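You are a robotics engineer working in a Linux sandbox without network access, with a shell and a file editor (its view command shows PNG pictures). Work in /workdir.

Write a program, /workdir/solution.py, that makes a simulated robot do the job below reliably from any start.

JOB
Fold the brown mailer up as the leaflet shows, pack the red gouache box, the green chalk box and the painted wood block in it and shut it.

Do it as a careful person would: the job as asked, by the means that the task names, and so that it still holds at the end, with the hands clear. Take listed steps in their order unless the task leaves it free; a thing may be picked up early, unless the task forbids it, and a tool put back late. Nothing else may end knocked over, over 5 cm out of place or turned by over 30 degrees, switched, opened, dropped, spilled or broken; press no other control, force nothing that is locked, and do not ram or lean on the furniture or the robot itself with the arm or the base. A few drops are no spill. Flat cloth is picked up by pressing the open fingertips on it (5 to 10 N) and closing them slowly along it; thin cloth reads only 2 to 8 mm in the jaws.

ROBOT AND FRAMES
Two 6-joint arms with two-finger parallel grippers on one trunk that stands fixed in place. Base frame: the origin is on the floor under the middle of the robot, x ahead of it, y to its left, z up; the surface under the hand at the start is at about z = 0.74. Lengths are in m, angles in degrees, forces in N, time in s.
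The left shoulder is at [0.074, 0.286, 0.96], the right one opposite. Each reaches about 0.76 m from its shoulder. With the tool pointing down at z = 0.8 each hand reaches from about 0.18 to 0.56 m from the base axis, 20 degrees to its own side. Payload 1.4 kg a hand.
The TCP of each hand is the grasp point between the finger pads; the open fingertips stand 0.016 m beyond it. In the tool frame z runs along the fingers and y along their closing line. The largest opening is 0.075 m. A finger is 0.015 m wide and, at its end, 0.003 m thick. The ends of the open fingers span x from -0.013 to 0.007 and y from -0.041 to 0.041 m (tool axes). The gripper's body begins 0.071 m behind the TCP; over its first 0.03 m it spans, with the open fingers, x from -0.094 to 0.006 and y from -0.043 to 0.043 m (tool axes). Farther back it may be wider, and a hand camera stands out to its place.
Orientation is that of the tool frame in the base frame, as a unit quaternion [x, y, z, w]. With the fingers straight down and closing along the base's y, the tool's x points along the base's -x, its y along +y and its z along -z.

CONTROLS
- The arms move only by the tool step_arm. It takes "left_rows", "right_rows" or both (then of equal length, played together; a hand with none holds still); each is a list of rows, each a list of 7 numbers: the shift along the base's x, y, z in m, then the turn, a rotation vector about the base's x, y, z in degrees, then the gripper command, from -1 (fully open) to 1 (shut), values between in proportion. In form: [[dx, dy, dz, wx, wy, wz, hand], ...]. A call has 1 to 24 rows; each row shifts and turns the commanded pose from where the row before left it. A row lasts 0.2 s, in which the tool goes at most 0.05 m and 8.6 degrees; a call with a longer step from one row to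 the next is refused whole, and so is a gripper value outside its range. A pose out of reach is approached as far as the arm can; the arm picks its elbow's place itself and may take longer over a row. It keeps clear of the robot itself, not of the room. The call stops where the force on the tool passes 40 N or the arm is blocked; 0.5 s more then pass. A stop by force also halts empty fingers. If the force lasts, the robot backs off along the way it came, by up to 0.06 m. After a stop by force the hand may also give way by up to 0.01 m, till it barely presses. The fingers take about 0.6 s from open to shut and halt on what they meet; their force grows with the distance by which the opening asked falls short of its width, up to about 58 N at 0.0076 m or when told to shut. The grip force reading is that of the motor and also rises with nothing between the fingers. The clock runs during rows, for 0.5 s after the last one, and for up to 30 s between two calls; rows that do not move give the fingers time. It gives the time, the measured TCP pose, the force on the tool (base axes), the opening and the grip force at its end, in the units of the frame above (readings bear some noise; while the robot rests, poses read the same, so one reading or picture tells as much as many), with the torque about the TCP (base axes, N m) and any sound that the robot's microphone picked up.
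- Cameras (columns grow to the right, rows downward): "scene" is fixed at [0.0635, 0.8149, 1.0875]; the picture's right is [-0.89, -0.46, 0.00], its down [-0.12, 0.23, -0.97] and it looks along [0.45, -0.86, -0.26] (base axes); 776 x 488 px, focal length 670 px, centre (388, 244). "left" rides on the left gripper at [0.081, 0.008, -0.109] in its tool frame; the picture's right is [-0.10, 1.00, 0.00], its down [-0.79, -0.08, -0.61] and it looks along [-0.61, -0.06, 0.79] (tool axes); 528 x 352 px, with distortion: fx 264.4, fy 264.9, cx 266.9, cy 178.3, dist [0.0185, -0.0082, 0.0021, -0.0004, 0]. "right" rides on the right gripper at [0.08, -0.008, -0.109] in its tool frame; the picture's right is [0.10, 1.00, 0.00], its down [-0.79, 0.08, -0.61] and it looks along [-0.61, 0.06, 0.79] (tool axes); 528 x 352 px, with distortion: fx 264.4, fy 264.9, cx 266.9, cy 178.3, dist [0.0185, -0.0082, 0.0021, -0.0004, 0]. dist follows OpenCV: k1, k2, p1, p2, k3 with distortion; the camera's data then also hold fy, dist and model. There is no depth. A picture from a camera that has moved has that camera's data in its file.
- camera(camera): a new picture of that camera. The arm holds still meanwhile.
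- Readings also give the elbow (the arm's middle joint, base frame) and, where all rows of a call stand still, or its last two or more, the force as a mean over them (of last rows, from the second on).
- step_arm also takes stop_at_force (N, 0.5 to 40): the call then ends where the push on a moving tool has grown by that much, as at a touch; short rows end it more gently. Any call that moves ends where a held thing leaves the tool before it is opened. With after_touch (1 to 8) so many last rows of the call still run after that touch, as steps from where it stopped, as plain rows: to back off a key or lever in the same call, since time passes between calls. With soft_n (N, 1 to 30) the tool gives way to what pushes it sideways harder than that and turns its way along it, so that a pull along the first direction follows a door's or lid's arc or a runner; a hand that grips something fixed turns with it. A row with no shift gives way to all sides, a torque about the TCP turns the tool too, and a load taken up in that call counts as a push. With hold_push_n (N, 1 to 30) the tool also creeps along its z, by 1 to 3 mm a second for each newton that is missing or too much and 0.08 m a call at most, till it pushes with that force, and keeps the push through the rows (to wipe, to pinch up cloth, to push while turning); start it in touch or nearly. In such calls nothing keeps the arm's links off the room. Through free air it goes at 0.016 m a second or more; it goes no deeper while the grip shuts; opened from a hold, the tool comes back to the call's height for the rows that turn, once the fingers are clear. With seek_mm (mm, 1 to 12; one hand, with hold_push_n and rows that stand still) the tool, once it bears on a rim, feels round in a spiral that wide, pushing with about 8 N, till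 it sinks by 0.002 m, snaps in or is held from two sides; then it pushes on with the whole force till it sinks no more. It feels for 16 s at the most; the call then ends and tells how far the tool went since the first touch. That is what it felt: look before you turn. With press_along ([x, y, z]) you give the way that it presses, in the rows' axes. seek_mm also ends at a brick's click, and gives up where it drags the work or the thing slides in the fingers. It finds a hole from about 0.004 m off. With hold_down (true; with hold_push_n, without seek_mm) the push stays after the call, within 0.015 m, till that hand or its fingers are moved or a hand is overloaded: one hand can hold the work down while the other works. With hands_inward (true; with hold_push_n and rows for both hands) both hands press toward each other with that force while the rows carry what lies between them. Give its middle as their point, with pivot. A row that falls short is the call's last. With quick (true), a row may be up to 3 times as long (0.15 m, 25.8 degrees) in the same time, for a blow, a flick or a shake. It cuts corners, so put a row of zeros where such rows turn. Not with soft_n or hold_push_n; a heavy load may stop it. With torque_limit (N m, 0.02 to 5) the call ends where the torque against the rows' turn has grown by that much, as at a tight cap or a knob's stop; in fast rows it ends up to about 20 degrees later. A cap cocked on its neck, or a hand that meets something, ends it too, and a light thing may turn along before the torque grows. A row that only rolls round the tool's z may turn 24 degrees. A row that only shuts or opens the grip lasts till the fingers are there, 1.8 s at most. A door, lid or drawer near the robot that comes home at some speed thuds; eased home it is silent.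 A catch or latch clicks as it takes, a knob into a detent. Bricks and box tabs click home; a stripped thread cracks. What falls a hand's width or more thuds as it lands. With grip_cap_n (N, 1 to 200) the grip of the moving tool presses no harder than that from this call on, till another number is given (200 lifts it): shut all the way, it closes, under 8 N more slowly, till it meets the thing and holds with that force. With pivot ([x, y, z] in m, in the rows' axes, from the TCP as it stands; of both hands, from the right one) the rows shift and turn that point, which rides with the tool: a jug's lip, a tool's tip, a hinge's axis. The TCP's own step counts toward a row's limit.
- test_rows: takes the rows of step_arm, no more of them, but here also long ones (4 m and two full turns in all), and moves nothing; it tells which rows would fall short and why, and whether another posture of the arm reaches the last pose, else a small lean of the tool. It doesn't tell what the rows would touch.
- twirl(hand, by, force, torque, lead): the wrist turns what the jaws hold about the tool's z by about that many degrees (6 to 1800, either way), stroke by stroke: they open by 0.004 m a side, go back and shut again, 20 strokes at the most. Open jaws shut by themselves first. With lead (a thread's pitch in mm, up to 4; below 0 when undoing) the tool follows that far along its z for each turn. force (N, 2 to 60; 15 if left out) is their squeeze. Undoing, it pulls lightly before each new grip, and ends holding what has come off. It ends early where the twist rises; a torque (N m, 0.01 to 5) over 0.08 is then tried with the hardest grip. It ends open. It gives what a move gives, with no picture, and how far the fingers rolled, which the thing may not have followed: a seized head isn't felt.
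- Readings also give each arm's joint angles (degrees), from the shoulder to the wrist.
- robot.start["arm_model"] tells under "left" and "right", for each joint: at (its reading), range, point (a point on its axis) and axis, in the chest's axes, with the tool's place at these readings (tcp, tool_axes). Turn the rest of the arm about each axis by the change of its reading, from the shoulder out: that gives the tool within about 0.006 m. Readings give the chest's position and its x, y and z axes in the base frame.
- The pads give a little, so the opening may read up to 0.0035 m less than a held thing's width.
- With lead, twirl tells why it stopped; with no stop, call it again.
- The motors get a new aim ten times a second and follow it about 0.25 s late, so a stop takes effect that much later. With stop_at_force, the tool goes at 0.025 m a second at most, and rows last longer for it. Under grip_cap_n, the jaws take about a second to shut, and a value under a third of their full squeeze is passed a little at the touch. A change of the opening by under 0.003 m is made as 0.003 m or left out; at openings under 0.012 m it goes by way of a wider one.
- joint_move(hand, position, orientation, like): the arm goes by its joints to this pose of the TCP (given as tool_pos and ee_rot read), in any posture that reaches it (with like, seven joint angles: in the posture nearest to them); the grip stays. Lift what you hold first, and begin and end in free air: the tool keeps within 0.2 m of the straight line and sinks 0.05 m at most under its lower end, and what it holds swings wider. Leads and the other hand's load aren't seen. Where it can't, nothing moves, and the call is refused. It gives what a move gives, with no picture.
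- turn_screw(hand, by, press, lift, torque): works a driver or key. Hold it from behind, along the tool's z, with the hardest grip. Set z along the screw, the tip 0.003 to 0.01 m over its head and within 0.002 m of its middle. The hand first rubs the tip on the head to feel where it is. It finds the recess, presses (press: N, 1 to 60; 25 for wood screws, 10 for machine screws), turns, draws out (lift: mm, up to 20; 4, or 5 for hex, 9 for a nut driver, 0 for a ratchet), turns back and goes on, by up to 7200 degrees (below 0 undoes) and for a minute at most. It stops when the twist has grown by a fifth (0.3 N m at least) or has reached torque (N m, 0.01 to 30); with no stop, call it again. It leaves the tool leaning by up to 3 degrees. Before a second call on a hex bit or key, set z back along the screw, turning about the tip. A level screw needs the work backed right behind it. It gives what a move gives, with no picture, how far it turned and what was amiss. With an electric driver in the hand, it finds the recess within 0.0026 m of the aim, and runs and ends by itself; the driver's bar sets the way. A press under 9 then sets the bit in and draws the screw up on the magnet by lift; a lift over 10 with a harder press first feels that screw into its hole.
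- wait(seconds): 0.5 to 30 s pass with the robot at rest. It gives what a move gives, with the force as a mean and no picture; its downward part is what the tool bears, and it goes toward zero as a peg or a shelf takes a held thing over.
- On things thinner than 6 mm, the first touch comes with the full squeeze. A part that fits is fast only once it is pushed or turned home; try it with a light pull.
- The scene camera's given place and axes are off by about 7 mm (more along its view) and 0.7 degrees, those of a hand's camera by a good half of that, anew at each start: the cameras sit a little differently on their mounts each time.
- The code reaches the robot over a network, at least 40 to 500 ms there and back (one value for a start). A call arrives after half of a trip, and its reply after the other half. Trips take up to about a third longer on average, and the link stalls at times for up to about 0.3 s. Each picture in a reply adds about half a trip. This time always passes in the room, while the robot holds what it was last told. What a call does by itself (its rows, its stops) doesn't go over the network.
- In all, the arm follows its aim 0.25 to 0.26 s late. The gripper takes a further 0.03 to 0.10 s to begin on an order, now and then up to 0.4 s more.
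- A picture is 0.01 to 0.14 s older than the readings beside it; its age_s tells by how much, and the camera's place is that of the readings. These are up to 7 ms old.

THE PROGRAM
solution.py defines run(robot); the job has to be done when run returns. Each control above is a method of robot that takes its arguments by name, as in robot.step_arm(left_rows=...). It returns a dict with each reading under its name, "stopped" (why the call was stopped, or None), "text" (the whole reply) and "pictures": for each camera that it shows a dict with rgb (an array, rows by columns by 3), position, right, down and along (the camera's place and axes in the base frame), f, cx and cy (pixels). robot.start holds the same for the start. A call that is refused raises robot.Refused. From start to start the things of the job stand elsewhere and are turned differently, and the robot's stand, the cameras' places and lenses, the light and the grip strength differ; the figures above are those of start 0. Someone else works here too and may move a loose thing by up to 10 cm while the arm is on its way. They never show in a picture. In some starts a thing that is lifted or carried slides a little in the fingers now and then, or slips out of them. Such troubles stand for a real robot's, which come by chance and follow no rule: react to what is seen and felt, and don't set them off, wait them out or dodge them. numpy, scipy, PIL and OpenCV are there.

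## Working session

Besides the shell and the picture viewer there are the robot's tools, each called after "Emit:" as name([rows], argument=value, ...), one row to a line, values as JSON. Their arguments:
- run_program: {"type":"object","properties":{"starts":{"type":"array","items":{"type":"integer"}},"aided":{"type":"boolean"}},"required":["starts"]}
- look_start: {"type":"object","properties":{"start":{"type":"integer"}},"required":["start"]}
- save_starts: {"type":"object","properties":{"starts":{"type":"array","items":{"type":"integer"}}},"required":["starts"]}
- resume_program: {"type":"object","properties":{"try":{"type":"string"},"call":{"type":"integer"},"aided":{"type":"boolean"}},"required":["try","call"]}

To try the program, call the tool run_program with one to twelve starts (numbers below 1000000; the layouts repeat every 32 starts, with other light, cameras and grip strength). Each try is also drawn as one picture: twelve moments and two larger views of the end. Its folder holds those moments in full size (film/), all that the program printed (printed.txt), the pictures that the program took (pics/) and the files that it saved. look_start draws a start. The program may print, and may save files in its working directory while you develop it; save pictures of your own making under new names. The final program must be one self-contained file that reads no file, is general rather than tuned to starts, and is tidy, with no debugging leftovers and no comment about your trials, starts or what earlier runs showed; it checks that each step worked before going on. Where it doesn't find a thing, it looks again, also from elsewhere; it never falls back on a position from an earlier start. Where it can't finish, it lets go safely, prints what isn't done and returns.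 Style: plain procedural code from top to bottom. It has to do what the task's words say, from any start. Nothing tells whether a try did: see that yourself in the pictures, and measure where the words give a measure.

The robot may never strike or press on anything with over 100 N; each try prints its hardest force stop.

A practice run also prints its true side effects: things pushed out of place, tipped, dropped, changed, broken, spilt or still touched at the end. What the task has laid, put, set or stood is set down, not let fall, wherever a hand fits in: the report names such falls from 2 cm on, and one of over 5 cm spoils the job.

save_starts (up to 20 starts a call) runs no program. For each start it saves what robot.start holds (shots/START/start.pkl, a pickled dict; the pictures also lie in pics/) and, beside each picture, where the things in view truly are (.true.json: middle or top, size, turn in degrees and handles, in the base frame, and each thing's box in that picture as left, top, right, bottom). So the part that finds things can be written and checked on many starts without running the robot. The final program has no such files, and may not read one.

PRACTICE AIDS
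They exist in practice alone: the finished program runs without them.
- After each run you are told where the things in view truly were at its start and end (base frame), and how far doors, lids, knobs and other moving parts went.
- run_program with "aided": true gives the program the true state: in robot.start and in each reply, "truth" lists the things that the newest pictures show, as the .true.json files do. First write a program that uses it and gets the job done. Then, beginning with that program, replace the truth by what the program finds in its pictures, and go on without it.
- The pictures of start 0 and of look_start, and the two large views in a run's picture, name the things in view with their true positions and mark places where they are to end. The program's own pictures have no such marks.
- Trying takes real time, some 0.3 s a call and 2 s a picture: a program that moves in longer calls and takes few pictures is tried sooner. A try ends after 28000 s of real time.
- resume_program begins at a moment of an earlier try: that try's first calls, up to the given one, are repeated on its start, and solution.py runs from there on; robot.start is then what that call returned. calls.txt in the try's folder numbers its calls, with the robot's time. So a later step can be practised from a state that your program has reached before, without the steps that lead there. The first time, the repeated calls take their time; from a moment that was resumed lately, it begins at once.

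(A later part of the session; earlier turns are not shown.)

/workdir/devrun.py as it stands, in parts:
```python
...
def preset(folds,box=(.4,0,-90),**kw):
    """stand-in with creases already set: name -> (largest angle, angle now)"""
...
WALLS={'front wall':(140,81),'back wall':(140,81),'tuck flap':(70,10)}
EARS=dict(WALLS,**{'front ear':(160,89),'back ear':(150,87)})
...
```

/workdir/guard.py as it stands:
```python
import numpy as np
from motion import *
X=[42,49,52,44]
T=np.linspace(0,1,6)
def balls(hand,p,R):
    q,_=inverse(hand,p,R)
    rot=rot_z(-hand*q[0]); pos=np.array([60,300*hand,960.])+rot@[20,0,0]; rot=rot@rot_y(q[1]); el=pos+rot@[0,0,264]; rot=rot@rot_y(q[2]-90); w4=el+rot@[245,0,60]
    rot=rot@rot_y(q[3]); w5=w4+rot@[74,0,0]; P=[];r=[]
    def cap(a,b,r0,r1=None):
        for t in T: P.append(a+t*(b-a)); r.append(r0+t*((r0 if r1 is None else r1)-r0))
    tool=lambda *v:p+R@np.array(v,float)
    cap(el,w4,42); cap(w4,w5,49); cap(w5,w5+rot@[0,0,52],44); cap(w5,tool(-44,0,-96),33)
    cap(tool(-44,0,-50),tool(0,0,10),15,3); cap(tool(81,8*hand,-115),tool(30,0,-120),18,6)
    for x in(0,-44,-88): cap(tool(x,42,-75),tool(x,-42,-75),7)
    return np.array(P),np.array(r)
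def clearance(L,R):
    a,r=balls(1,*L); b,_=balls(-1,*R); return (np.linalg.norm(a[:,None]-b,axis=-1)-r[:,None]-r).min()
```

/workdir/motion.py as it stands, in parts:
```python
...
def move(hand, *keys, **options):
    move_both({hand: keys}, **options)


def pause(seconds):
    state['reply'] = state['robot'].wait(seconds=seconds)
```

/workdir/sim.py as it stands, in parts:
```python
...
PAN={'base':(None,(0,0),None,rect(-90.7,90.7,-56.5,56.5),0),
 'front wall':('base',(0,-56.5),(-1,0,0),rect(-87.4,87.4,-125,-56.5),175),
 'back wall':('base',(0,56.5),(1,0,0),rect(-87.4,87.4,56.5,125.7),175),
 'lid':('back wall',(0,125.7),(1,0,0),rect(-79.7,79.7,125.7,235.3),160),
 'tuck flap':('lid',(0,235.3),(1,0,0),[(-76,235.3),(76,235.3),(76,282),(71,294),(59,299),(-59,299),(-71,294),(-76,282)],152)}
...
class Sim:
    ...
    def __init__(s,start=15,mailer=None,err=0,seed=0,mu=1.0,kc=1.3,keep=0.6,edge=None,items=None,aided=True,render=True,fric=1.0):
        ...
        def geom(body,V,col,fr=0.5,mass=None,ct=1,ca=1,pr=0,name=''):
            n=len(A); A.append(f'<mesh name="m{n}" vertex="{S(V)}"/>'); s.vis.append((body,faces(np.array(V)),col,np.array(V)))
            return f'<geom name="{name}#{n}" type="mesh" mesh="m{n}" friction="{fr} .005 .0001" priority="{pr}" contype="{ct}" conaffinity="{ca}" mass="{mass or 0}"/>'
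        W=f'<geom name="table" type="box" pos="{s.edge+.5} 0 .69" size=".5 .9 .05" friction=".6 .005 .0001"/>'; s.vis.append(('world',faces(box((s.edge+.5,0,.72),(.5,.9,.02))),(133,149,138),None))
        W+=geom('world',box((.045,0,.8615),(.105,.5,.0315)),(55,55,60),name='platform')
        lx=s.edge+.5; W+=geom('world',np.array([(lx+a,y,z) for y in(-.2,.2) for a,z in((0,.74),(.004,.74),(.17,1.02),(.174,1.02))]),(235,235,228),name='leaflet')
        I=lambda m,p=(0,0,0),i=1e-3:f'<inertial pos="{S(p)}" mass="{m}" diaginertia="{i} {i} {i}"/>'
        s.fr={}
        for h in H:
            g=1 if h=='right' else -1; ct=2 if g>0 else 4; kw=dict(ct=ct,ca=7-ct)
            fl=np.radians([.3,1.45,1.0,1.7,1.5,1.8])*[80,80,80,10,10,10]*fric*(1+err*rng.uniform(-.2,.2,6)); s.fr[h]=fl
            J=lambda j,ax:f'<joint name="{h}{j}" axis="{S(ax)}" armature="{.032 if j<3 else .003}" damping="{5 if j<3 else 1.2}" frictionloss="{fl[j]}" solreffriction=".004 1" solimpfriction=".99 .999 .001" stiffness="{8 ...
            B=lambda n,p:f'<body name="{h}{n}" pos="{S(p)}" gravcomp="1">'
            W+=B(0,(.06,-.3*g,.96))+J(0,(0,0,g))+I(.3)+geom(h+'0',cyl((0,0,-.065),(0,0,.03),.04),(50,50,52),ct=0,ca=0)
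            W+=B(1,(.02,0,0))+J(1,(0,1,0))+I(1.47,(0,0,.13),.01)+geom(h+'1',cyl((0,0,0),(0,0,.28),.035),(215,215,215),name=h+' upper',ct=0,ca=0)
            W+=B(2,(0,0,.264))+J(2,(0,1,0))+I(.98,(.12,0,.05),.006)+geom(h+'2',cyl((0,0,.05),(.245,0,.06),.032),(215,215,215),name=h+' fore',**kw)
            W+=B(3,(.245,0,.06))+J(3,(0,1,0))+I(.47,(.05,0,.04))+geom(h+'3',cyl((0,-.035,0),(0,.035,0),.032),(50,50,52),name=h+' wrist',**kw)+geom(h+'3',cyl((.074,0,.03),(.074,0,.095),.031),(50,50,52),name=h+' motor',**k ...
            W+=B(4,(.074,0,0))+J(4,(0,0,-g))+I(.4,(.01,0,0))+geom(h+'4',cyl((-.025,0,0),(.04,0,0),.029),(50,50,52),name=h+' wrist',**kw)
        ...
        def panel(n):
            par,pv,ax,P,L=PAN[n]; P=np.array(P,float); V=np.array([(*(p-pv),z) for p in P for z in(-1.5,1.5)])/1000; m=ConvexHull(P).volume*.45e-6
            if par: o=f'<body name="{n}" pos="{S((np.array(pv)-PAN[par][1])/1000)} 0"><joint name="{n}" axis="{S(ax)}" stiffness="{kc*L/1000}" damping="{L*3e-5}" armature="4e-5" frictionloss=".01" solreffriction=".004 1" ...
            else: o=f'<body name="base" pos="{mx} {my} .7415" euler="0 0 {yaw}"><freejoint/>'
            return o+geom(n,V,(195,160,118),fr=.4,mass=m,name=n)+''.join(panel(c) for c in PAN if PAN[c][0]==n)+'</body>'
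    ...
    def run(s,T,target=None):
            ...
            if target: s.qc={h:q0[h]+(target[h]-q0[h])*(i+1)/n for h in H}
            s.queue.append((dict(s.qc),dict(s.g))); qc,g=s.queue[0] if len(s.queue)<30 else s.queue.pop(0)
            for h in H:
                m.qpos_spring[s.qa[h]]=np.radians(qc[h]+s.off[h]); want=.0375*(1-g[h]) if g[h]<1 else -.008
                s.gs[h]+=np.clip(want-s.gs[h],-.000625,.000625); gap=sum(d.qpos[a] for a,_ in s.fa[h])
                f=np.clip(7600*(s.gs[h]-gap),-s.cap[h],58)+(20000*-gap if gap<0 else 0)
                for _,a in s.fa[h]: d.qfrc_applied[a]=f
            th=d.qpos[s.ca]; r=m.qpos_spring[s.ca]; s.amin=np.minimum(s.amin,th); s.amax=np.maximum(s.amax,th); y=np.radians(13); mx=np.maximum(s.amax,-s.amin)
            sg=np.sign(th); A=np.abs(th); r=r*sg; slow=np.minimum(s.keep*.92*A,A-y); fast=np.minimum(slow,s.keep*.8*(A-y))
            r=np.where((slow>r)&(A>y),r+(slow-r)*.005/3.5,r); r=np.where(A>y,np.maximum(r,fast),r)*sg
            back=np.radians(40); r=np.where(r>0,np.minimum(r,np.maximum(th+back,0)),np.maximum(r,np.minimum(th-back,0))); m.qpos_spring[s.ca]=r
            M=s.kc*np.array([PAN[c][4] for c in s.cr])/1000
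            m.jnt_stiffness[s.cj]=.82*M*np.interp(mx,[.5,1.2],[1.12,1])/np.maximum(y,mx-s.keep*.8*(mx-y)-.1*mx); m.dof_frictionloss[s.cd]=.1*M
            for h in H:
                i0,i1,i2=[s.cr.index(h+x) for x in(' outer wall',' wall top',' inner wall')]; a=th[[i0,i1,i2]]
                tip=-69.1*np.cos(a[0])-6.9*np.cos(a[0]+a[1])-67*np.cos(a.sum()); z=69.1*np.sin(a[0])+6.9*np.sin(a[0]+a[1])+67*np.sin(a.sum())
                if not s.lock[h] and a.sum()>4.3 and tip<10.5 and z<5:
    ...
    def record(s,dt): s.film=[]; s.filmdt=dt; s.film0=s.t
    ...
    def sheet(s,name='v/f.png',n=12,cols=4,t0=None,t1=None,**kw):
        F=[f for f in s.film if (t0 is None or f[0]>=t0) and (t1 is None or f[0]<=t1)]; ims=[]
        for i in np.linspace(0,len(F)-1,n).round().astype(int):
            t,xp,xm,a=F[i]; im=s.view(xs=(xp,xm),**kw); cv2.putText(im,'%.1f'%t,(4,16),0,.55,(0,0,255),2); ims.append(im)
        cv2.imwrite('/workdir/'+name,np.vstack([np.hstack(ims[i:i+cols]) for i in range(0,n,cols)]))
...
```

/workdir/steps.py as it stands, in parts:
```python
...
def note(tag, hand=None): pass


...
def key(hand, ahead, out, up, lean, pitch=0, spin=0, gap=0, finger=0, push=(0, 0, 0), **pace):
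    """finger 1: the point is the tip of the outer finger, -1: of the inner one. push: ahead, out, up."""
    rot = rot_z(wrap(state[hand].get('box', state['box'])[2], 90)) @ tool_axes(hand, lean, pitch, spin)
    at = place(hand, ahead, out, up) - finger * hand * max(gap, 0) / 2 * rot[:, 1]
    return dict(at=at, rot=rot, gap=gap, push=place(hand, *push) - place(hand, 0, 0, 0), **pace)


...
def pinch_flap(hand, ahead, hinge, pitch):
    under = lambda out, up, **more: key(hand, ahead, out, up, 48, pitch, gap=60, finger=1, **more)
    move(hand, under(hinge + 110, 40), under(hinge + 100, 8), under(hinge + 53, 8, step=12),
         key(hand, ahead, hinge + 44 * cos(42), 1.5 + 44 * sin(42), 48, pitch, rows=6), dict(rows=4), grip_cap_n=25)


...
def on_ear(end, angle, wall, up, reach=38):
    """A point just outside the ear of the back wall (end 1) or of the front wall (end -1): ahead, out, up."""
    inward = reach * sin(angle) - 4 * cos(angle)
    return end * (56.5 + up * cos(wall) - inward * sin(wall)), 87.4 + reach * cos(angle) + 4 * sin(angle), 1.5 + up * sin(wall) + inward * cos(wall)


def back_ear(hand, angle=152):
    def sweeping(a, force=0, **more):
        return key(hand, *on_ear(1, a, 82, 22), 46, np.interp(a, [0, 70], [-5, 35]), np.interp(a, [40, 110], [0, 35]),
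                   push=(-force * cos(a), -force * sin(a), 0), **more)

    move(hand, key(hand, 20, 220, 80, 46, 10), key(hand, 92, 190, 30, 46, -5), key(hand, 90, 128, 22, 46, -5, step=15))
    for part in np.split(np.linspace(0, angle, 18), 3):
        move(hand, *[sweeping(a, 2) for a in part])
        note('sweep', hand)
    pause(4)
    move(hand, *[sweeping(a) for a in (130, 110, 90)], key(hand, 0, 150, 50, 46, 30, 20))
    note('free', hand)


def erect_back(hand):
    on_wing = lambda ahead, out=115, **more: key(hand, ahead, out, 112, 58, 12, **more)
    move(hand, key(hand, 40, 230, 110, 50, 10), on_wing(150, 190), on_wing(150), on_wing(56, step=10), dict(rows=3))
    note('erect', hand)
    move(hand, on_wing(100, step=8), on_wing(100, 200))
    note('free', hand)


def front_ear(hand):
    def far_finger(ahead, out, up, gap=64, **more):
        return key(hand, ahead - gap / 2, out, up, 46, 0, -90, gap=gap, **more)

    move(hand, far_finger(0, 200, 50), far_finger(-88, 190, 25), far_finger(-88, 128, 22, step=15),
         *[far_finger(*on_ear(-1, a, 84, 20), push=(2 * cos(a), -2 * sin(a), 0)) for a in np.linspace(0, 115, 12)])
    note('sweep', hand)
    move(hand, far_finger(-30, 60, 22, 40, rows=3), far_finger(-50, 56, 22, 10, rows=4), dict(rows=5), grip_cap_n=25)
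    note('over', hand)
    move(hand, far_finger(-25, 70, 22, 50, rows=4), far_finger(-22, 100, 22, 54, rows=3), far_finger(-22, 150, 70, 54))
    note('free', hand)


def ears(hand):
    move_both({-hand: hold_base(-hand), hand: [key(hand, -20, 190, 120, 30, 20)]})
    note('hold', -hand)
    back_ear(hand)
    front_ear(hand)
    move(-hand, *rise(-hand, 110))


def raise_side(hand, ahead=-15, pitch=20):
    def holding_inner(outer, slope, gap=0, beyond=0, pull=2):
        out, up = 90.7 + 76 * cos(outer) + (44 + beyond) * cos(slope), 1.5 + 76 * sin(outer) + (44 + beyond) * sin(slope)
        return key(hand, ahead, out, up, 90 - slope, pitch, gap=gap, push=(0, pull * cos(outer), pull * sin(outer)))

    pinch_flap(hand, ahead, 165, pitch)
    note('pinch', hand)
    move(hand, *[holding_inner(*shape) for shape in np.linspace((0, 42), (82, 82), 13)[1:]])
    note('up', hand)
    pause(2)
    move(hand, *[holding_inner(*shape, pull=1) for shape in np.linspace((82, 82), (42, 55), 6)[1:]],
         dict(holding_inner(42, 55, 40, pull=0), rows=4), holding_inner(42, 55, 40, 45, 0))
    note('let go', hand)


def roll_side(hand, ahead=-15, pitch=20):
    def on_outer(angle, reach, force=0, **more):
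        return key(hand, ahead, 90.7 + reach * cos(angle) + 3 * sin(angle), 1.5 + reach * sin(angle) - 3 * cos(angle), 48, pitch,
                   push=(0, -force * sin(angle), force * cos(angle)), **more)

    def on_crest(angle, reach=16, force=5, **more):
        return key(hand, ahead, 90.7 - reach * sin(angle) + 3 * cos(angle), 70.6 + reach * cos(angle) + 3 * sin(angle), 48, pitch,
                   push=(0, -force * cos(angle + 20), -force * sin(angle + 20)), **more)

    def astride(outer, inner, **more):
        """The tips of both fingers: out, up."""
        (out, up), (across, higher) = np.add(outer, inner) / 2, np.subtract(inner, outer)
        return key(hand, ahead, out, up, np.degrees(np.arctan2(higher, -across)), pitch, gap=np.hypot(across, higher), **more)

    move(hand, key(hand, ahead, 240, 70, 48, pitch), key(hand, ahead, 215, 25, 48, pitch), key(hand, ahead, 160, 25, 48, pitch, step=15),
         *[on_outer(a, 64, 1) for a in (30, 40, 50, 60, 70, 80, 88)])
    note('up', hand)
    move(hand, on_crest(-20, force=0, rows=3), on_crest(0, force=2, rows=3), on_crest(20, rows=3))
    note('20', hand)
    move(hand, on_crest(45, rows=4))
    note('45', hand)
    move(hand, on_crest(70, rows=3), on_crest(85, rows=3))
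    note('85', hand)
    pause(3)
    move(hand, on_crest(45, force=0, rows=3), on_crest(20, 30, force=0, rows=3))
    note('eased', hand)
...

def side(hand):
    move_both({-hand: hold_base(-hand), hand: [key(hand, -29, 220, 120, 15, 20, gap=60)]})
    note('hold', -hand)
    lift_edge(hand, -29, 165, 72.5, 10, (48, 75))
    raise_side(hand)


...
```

View /workdir/v/s.png

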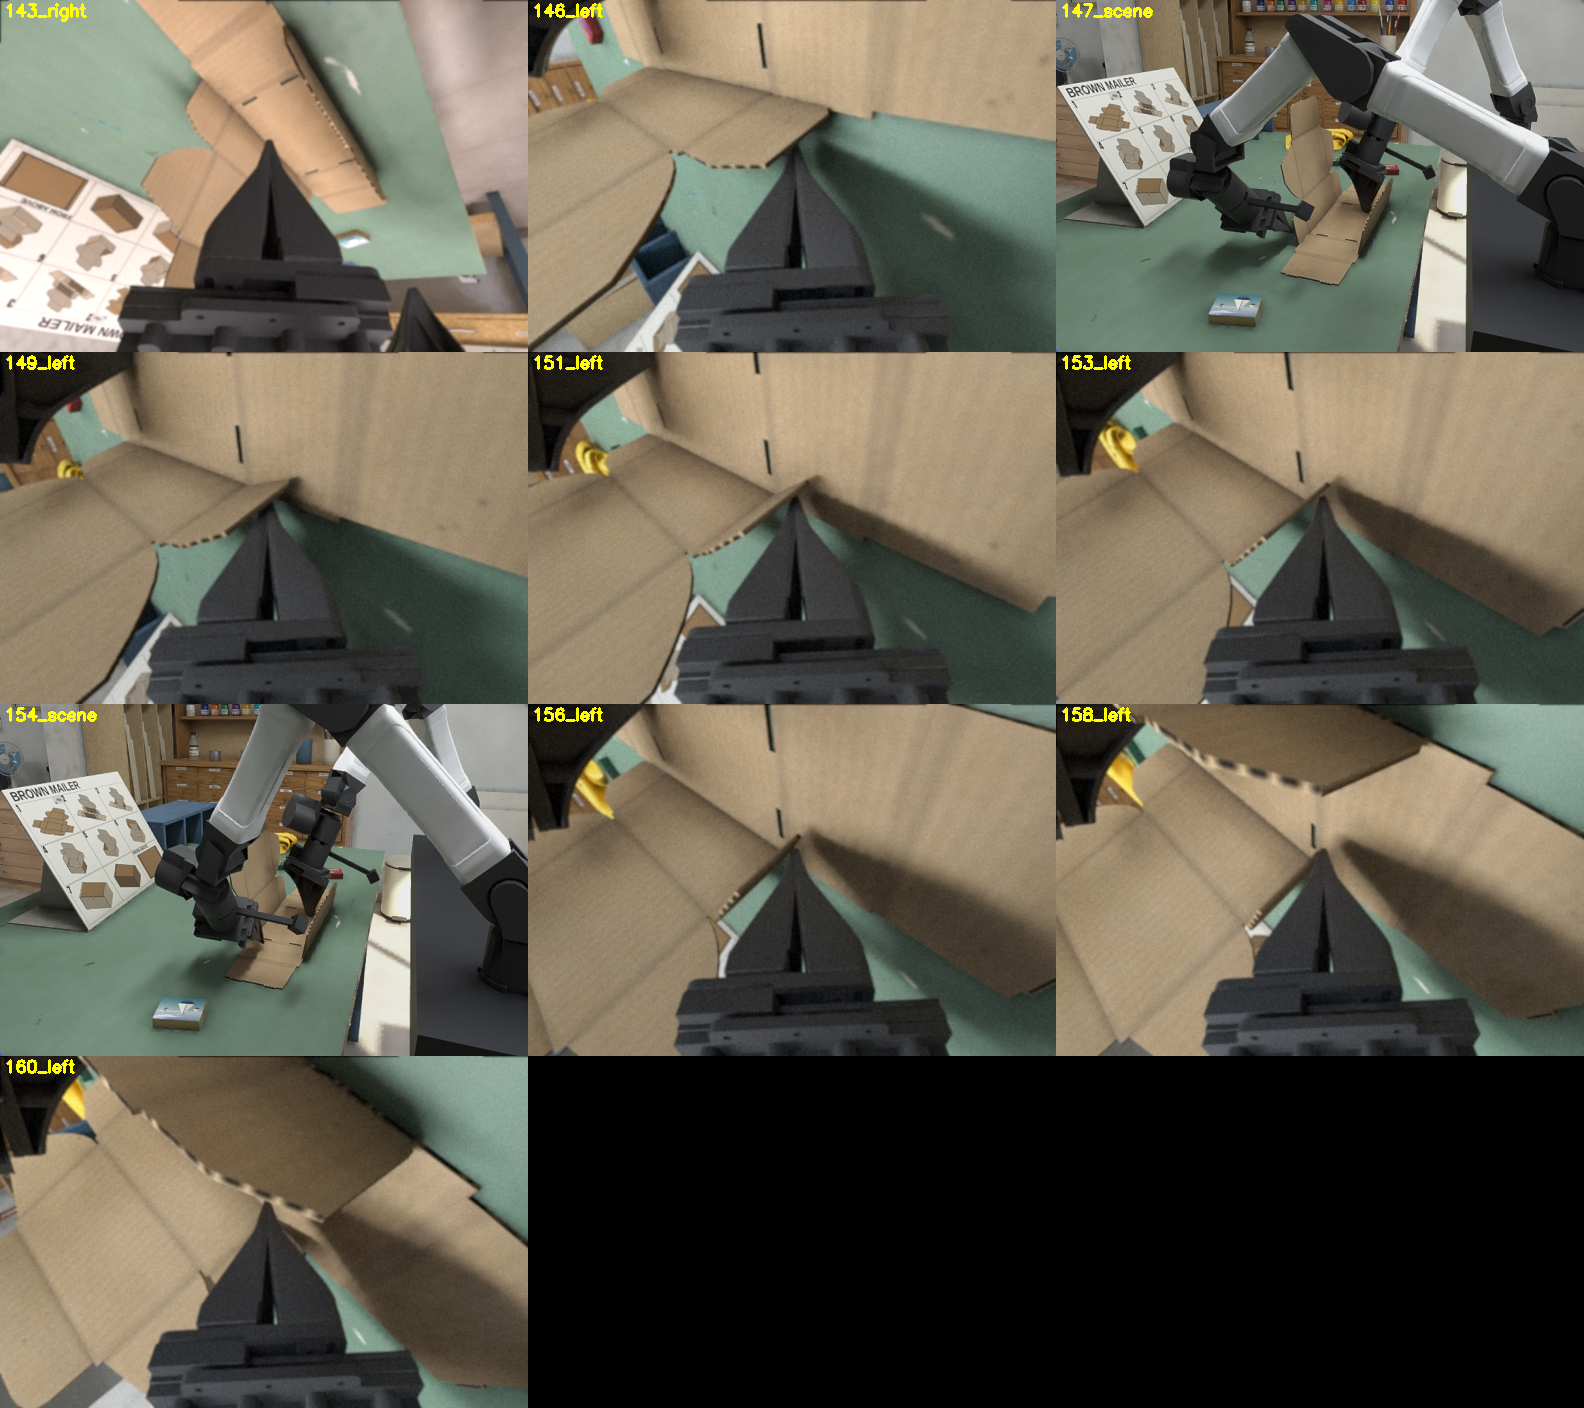

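```bash
cd /workdir
python3 - <<'E'
s=open('/workdir/sim.py').read()
a=s.index("            sg=np.sign(th); A=np.abs(th); r=r*sg; slow"); b=s.index("            for h in H:\n                i0,i1,i2")
s=s[:a]+'''            sg=np.sign(th); A=np.abs(th); r=r*sg; slow=np.maximum(0,s.keep/.6*.57*A-.16); fast=np.maximum(0,s.keep/.6*.46*A-.147)
            r=np.where((slow>r)&(A>y),r+(slow-r)*.005/3.5,r); r=np.where(A>y,np.maximum(r,fast),r)*sg
            back=np.radians(31); r=np.where(r>0,np.minimum(r,np.maximum(th+back,0)),np.maximum(r,np.minimum(th-back,0))); m.qpos_spring[s.ca]=r
            M=s.kc*np.array([PAN[c][4]*(1.25 if 'top' in c else 1) for c in s.cr])/1000
            m.jnt_stiffness[s.cj]=.84*M*np.interp(mx,[.5,1.2],[1.12,1])/np.maximum(.28,.531*mx+.147); m.dof_frictionloss[s.cd]=.16*M
'''+s[b:]
s=s.replace("kc=1.3","kc=.6").replace('damping="{L*3e-5}" armature="4e-5"','damping="{L*2e-5}" armature="4e-5"').replace('solimpfriction=".99 .999 .001" range','solimpfriction=".9999 .9999 .001" range')
open('/workdir/sim.py','w').write(s)
s=open('/workdir/devrun.py').read()
s=s.replace("now*.93","now*.84")
open('/workdir/devrun.py','w').write(s)
s=open('/workdir/steps.py').read()
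a=s.index("def back_ear"); b=s.index("def erect_back")
s=s[:a]+'''def back_ear(hand, angle=152):
    sweeping = lambda a: key(hand, *on_ear(1, a, np.interp(a, [90, 150], [80, 70]), 30, 36), 46, np.interp(a, [0, 70], [-5, 35]), np.interp(a, [40, 110], [0, 35]))
    move(hand, key(hand, 20, 220, 80, 46, 10), key(hand, 95, 190, 35, 46, -5), key(hand, 95, 126, 30, 46, -5, step=15))
    for part in np.split(np.linspace(0, angle, 18), 3):
        move(hand, *map(sweeping, part))
        note('sweep', hand)
    pause(4)
    move(hand, *map(sweeping, (130, 110, 90)), key(hand, 5, 150, 55, 46, 30, 20))
    note('free', hand)


'''+s[b:]
s=s.replace("*[far_finger(*on_ear(-1, a, 84, 20), push=(2 * cos(a), -2 * sin(a), 0)) for a in","*[far_finger(*on_ear(-1, a, 82, 26)) for a in")
a=s.index("def raise_side"); b=s.index("def side(hand)")
s=s[:a]+'''def raise_side(hand, ahead=-15, pitch=20):
    def along(outer, reach, slope, gap=0, beyond=0, pull=0, **more):
        out, up = 90.7 + reach * cos(outer) + beyond * cos(slope), 1.5 + reach * sin(outer) + beyond * sin(slope)
        return key(hand, ahead, out, up, 90 - slope, pitch, gap=gap, push=(0, pull * cos(outer), pull * sin(outer)), **more)

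    pinch_flap(hand, ahead, 165, pitch)
    note('pinch', hand)
    move(hand, *[along(outer, 76, slope, 0, 44, 1) for outer, slope in np.linspace((0, 42), (66, 66), 10)[1:]])
    note('up', hand)
    move(hand, along(66, 76, 66, 14, 44, rows=4), along(66, 70, 66, 14, step=12), along(66, 70, 66), dict(rows=7), grip_cap_n=10)
    note('deep', hand)
    move(hand, *[along(outer, 70, slope) for outer, slope in np.linspace((66, 66), (10, 104), 12)[1:]])
    note('bent', hand)
    pause(3)
    move(hand, along(25, 70, 85, rows=4), along(25, 70, 85, 36, rows=4), along(25, 70, 85, 36, 90))
    note('let go', hand)


def roll_side(hand, ahead=-15, pitch=20):
    def astride(outer, inner, **more):
        """The tips of both fingers: out, up."""
        (out, up), (across, higher) = np.add(outer, inner) / 2, np.subtract(inner, outer)
        return key(hand, ahead, out, up, np.degrees(np.arctan2(higher, -across)), pitch, gap=np.hypot(across, higher), **more)

    move(hand, astride((225, 100), (180, 135)), astride((215, 40), (175, 85)), astride((160, 42), (120, 87), step=15), astride((115, 50), (75, 93), step=12))
    note('in', hand)
    move(hand, astride((96, 55), (52, 86), rows=3))
    note('65', hand)
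    move(hand, astride((95, 48), (50, 64), rows=3))
    note('100', hand)
    move(hand, astride((95, 30), (54, 33), rows=4))
    note('140', hand)
    move(hand, astride((94, 20), (60, 20), rows=3))
    note('150', hand)
    move(hand, astride((92.5, 20), (82, 20), rows=4), dict(rows=4), grip_cap_n=25)
    note('near', hand)
    move(hand, key(hand, ahead, 87.3, 20, 0, pitch), dict(rows=6))
    note('shut', hand)
    move(hand, key(hand, ahead, 87.3, 14, 0, pitch, push=(0, 0, -12), rows=5))
    note('down', hand)
    move(hand, key(hand, ahead, 87.3, 20, 0, pitch, gap=26, rows=4), key(hand, ahead, 87.3, 110, 0, pitch, gap=26))
    note('free', hand)


'''+s[b:]
open('/workdir/steps.py','w').write(s)
E
cat > t2.py <<'E'
from devrun import *
s=preset(WALLS); s.record(.4); t0=s.t
try: ears(1)
except Trouble as e: print(e)
E
cat > t3.py <<'E'
from devrun import *
s=preset(EARS); s.record(.2); t0=s.t
try:
    side(1); roll_side(1)
except Trouble as e: print(e)
s.sheet(az=180,el=8,dist=.42,at=(.4,.11,.81),n=12,t0=t0+32,t1=s.t-4)
E
python3 t2.py & python3 t3.py > /tmp/o3; wait; cat /tmp/o3
```

```text
  3   3 preset F=81 B=79 T=10  {}
  4   7 hold   r e(-3,-2,2) w0 F(-2,1,23) g0  {rf1|base 13 rf-1|base 13}
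  6  12 sweep  l e(1,3,-1) w1 F(0,1,0) g0 B=88 lbe=41  {lf-1|lbe 1 lf1|lbe 1}
  7  14 sweep  l e(1,3,-2) w1 F(0,1,0) g0 B=83 lbe=97  {lf1|lbe 1 lf-1|lbe 1}
  8  16 sweep  l e(3,4,0) w1 F(0,1,2) g0 B=66 lbe=146  {lf1|lbe 1 lf-1|lbe 1}
 10  21 free   l e(2,3,1) w1 F(0,0,0) g0 B=59 lbe=84 box(2,0,-1)  {lf1|lbe 1 lf-1|lbe 1}
 12  30 sweep  l e(-2,5,-3) w1 F(0,2,0) g64 F=90 B=53 lfe=119  {lf1|lfe 2 rf-1|F 2}
 13  33 over   l e(4,2,-1) w1 F(0,1,1) g10 F=88 B=51 lfe=170 box(3,0,-1)  {lf1|lfe 3 lf-1|F 2}
 14  35 free   l e(4,1,3) w1 F(0,0,0) g54 F=79 lfe=95  {lf1|lfe 2 lf-1|F 1}
  3   3 preset F=81 B=81 T=10 rbe=87 rfe=89 lbe=87 lfe=89  {}
  4   7 hold   r e(-3,-2,2) w0 F(-3,1,24) g0  {rf1|base 13 rf-1|base 13}
  6  15 top    l e(-1,-6,0) w1 F(0,4,3) g60 B=69 lt=11 lI=42  {lf1|table 15 lf1|lI 11 lf-1|lI 0}
  9  26 top    l e(1,-11,-7) w2 F(-1,1,1) g60 B=60 lO=4 lI=70 box(2,0,0)  {lf1|lI 13 lf-1|lI 1 lf1|table 22}
 10  28 set    l e(0,3,0) w1 F(0,0,0) g60 lO=0 lt=2 lI=31  {lf1|lI 1}
 11  32 pinch  l e(-1,-2,0) w0 F(-2,1,0) g3 B=56 lO=2 lI=38  {lf1|lI 13 lf-1|lI 17}
 12  35 up     l e(-2,1,-5) w1 F(1,2,-1) g3 lO=64 lt=-3 lI=6  {lf1|lI 11 lf-1|lI 10}
 13  39 deep   l e(-1,33,-12) w8 F(-3,6,2) g17 B=58 lO=6 lt=12 lI=84  {lf1|lI 16 lf-1|lI 8}
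 14  42 bent   l e(0,-3,28) w1 F(-6,-2,18) g3 lO=0 lt=0 lI=106  {lf1|lI 14 lf-1|lI 8}
 16  48 let go l e(3,-1,4) w1 F(0,0,0) g36 lO=19 lt=3 lI=60  {lf1|lI 5 lf-1|lI 6}
 17  51 in     l e(-2,0,0) w0 F(0,0,0) g59 B=54 lO=67 lt=6 lI=86 box(3,1,0)  {lf-1|lI 1 lf1|lO 2}
 18  52 65     l e(0,-1,1) w0 F(0,0,0) g54 lbe=89 lO=89 lI=78  {lf-1|lI 2 lf1|lO 3}
 19  54 100    l e(2,-2,3) w1 F(-1,0,1) g48 lbe=93 lfe=98 lO=92 lt=9 lI=98  {lf-1|lI 2 lf1|lO 6}
 20  55 140    l e(2,-3,24) w2 F(-4,5,16) g42 lI=110  {lf-1|lI 17 lf1|lO 10}
 21  56 150    l e(2,-4,35) w1 F(-6,4,23) g40 lbe=91 lfe=92 lI=115 CLEAR36  {lf1|lO 12 lf-1|lI 21}
 22  58 near   l e(3,-14,36) w4 F(-9,2,24) g40 F=79 lO=90 lt=7 CLEAR44  {lf1|lO 26 lf-1|lI 23 lf1|lt 6}
 23  60 shut   l e(4,-14,36) w4 F(-9,2,24) g40  {lf1|lO 26 lf-1|lI 20}
 24  62 down   l e(4,-13,38) w4 F(-13,4,41) g38 lfe=90 lI=121 CLEAR42  {lf1|lO 26 lf-1|lI 27}
 25  64 free   l e(2,-8,7) w3 F(0,0,0) g26 lfe=92 lO=54 lt=3 lI=74 CLEAR44  {lf1|lO 26 lf-1|lI 28 lf1|lI 1}
```

```bash
cd /workdir; ls; wc -l *.py
```

```text
__pycache__
acts.py
avg.py
cal1.py
cal10.py
cal2.py
cal3.py
cal4.py
cal5.py
cal6.py
cal7.py
cal8.py
cal9.py
cal_obs.pkl
col.py
dev.py
devrun.py
dry.py
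env.py
fing.py
fing2.py
fit0.py
g1.py
g2.py
geo.py
guard.py
k1.py
kin0.py
lag.py
last
loc.py
motion.py
pics
plot.py
rect.py
runs
sheet.py
shots
sim.py
solution.py
start0
states
steps.py
t1.py
t1b.py
t2.py
t3.py
t4.py
t5.py
v
vision.py
    62 acts.py
    22 avg.py
    37 cal1.py
    15 cal10.py
    31 cal2.py
    34 cal3.py
    18 cal4.py
    13 cal5.py
    22 cal6.py
    31 cal7.py
     8 cal8.py
    59 cal9.py
    11 col.py
   144 dev.py
   116 devrun.py
     9 dry.py
    16 env.py
    18 fing.py
    41 fing2.py
    46 fit0.py
    14 g1.py
    45 g2.py
    18 geo.py
    17 guard.py
    14 k1.py
    15 kin0.py
    12 lag.py
    49 loc.py
   176 motion.py
     9 plot.py
    19 rect.py
    12 sheet.py
   228 sim.py
    12 solution.py
   349 steps.py
     7 t1.py
     3 t1b.py
     4 t2.py
     6 t3.py
     2 t4.py
    10 t5.py
   286 vision.py
  2060 total
```

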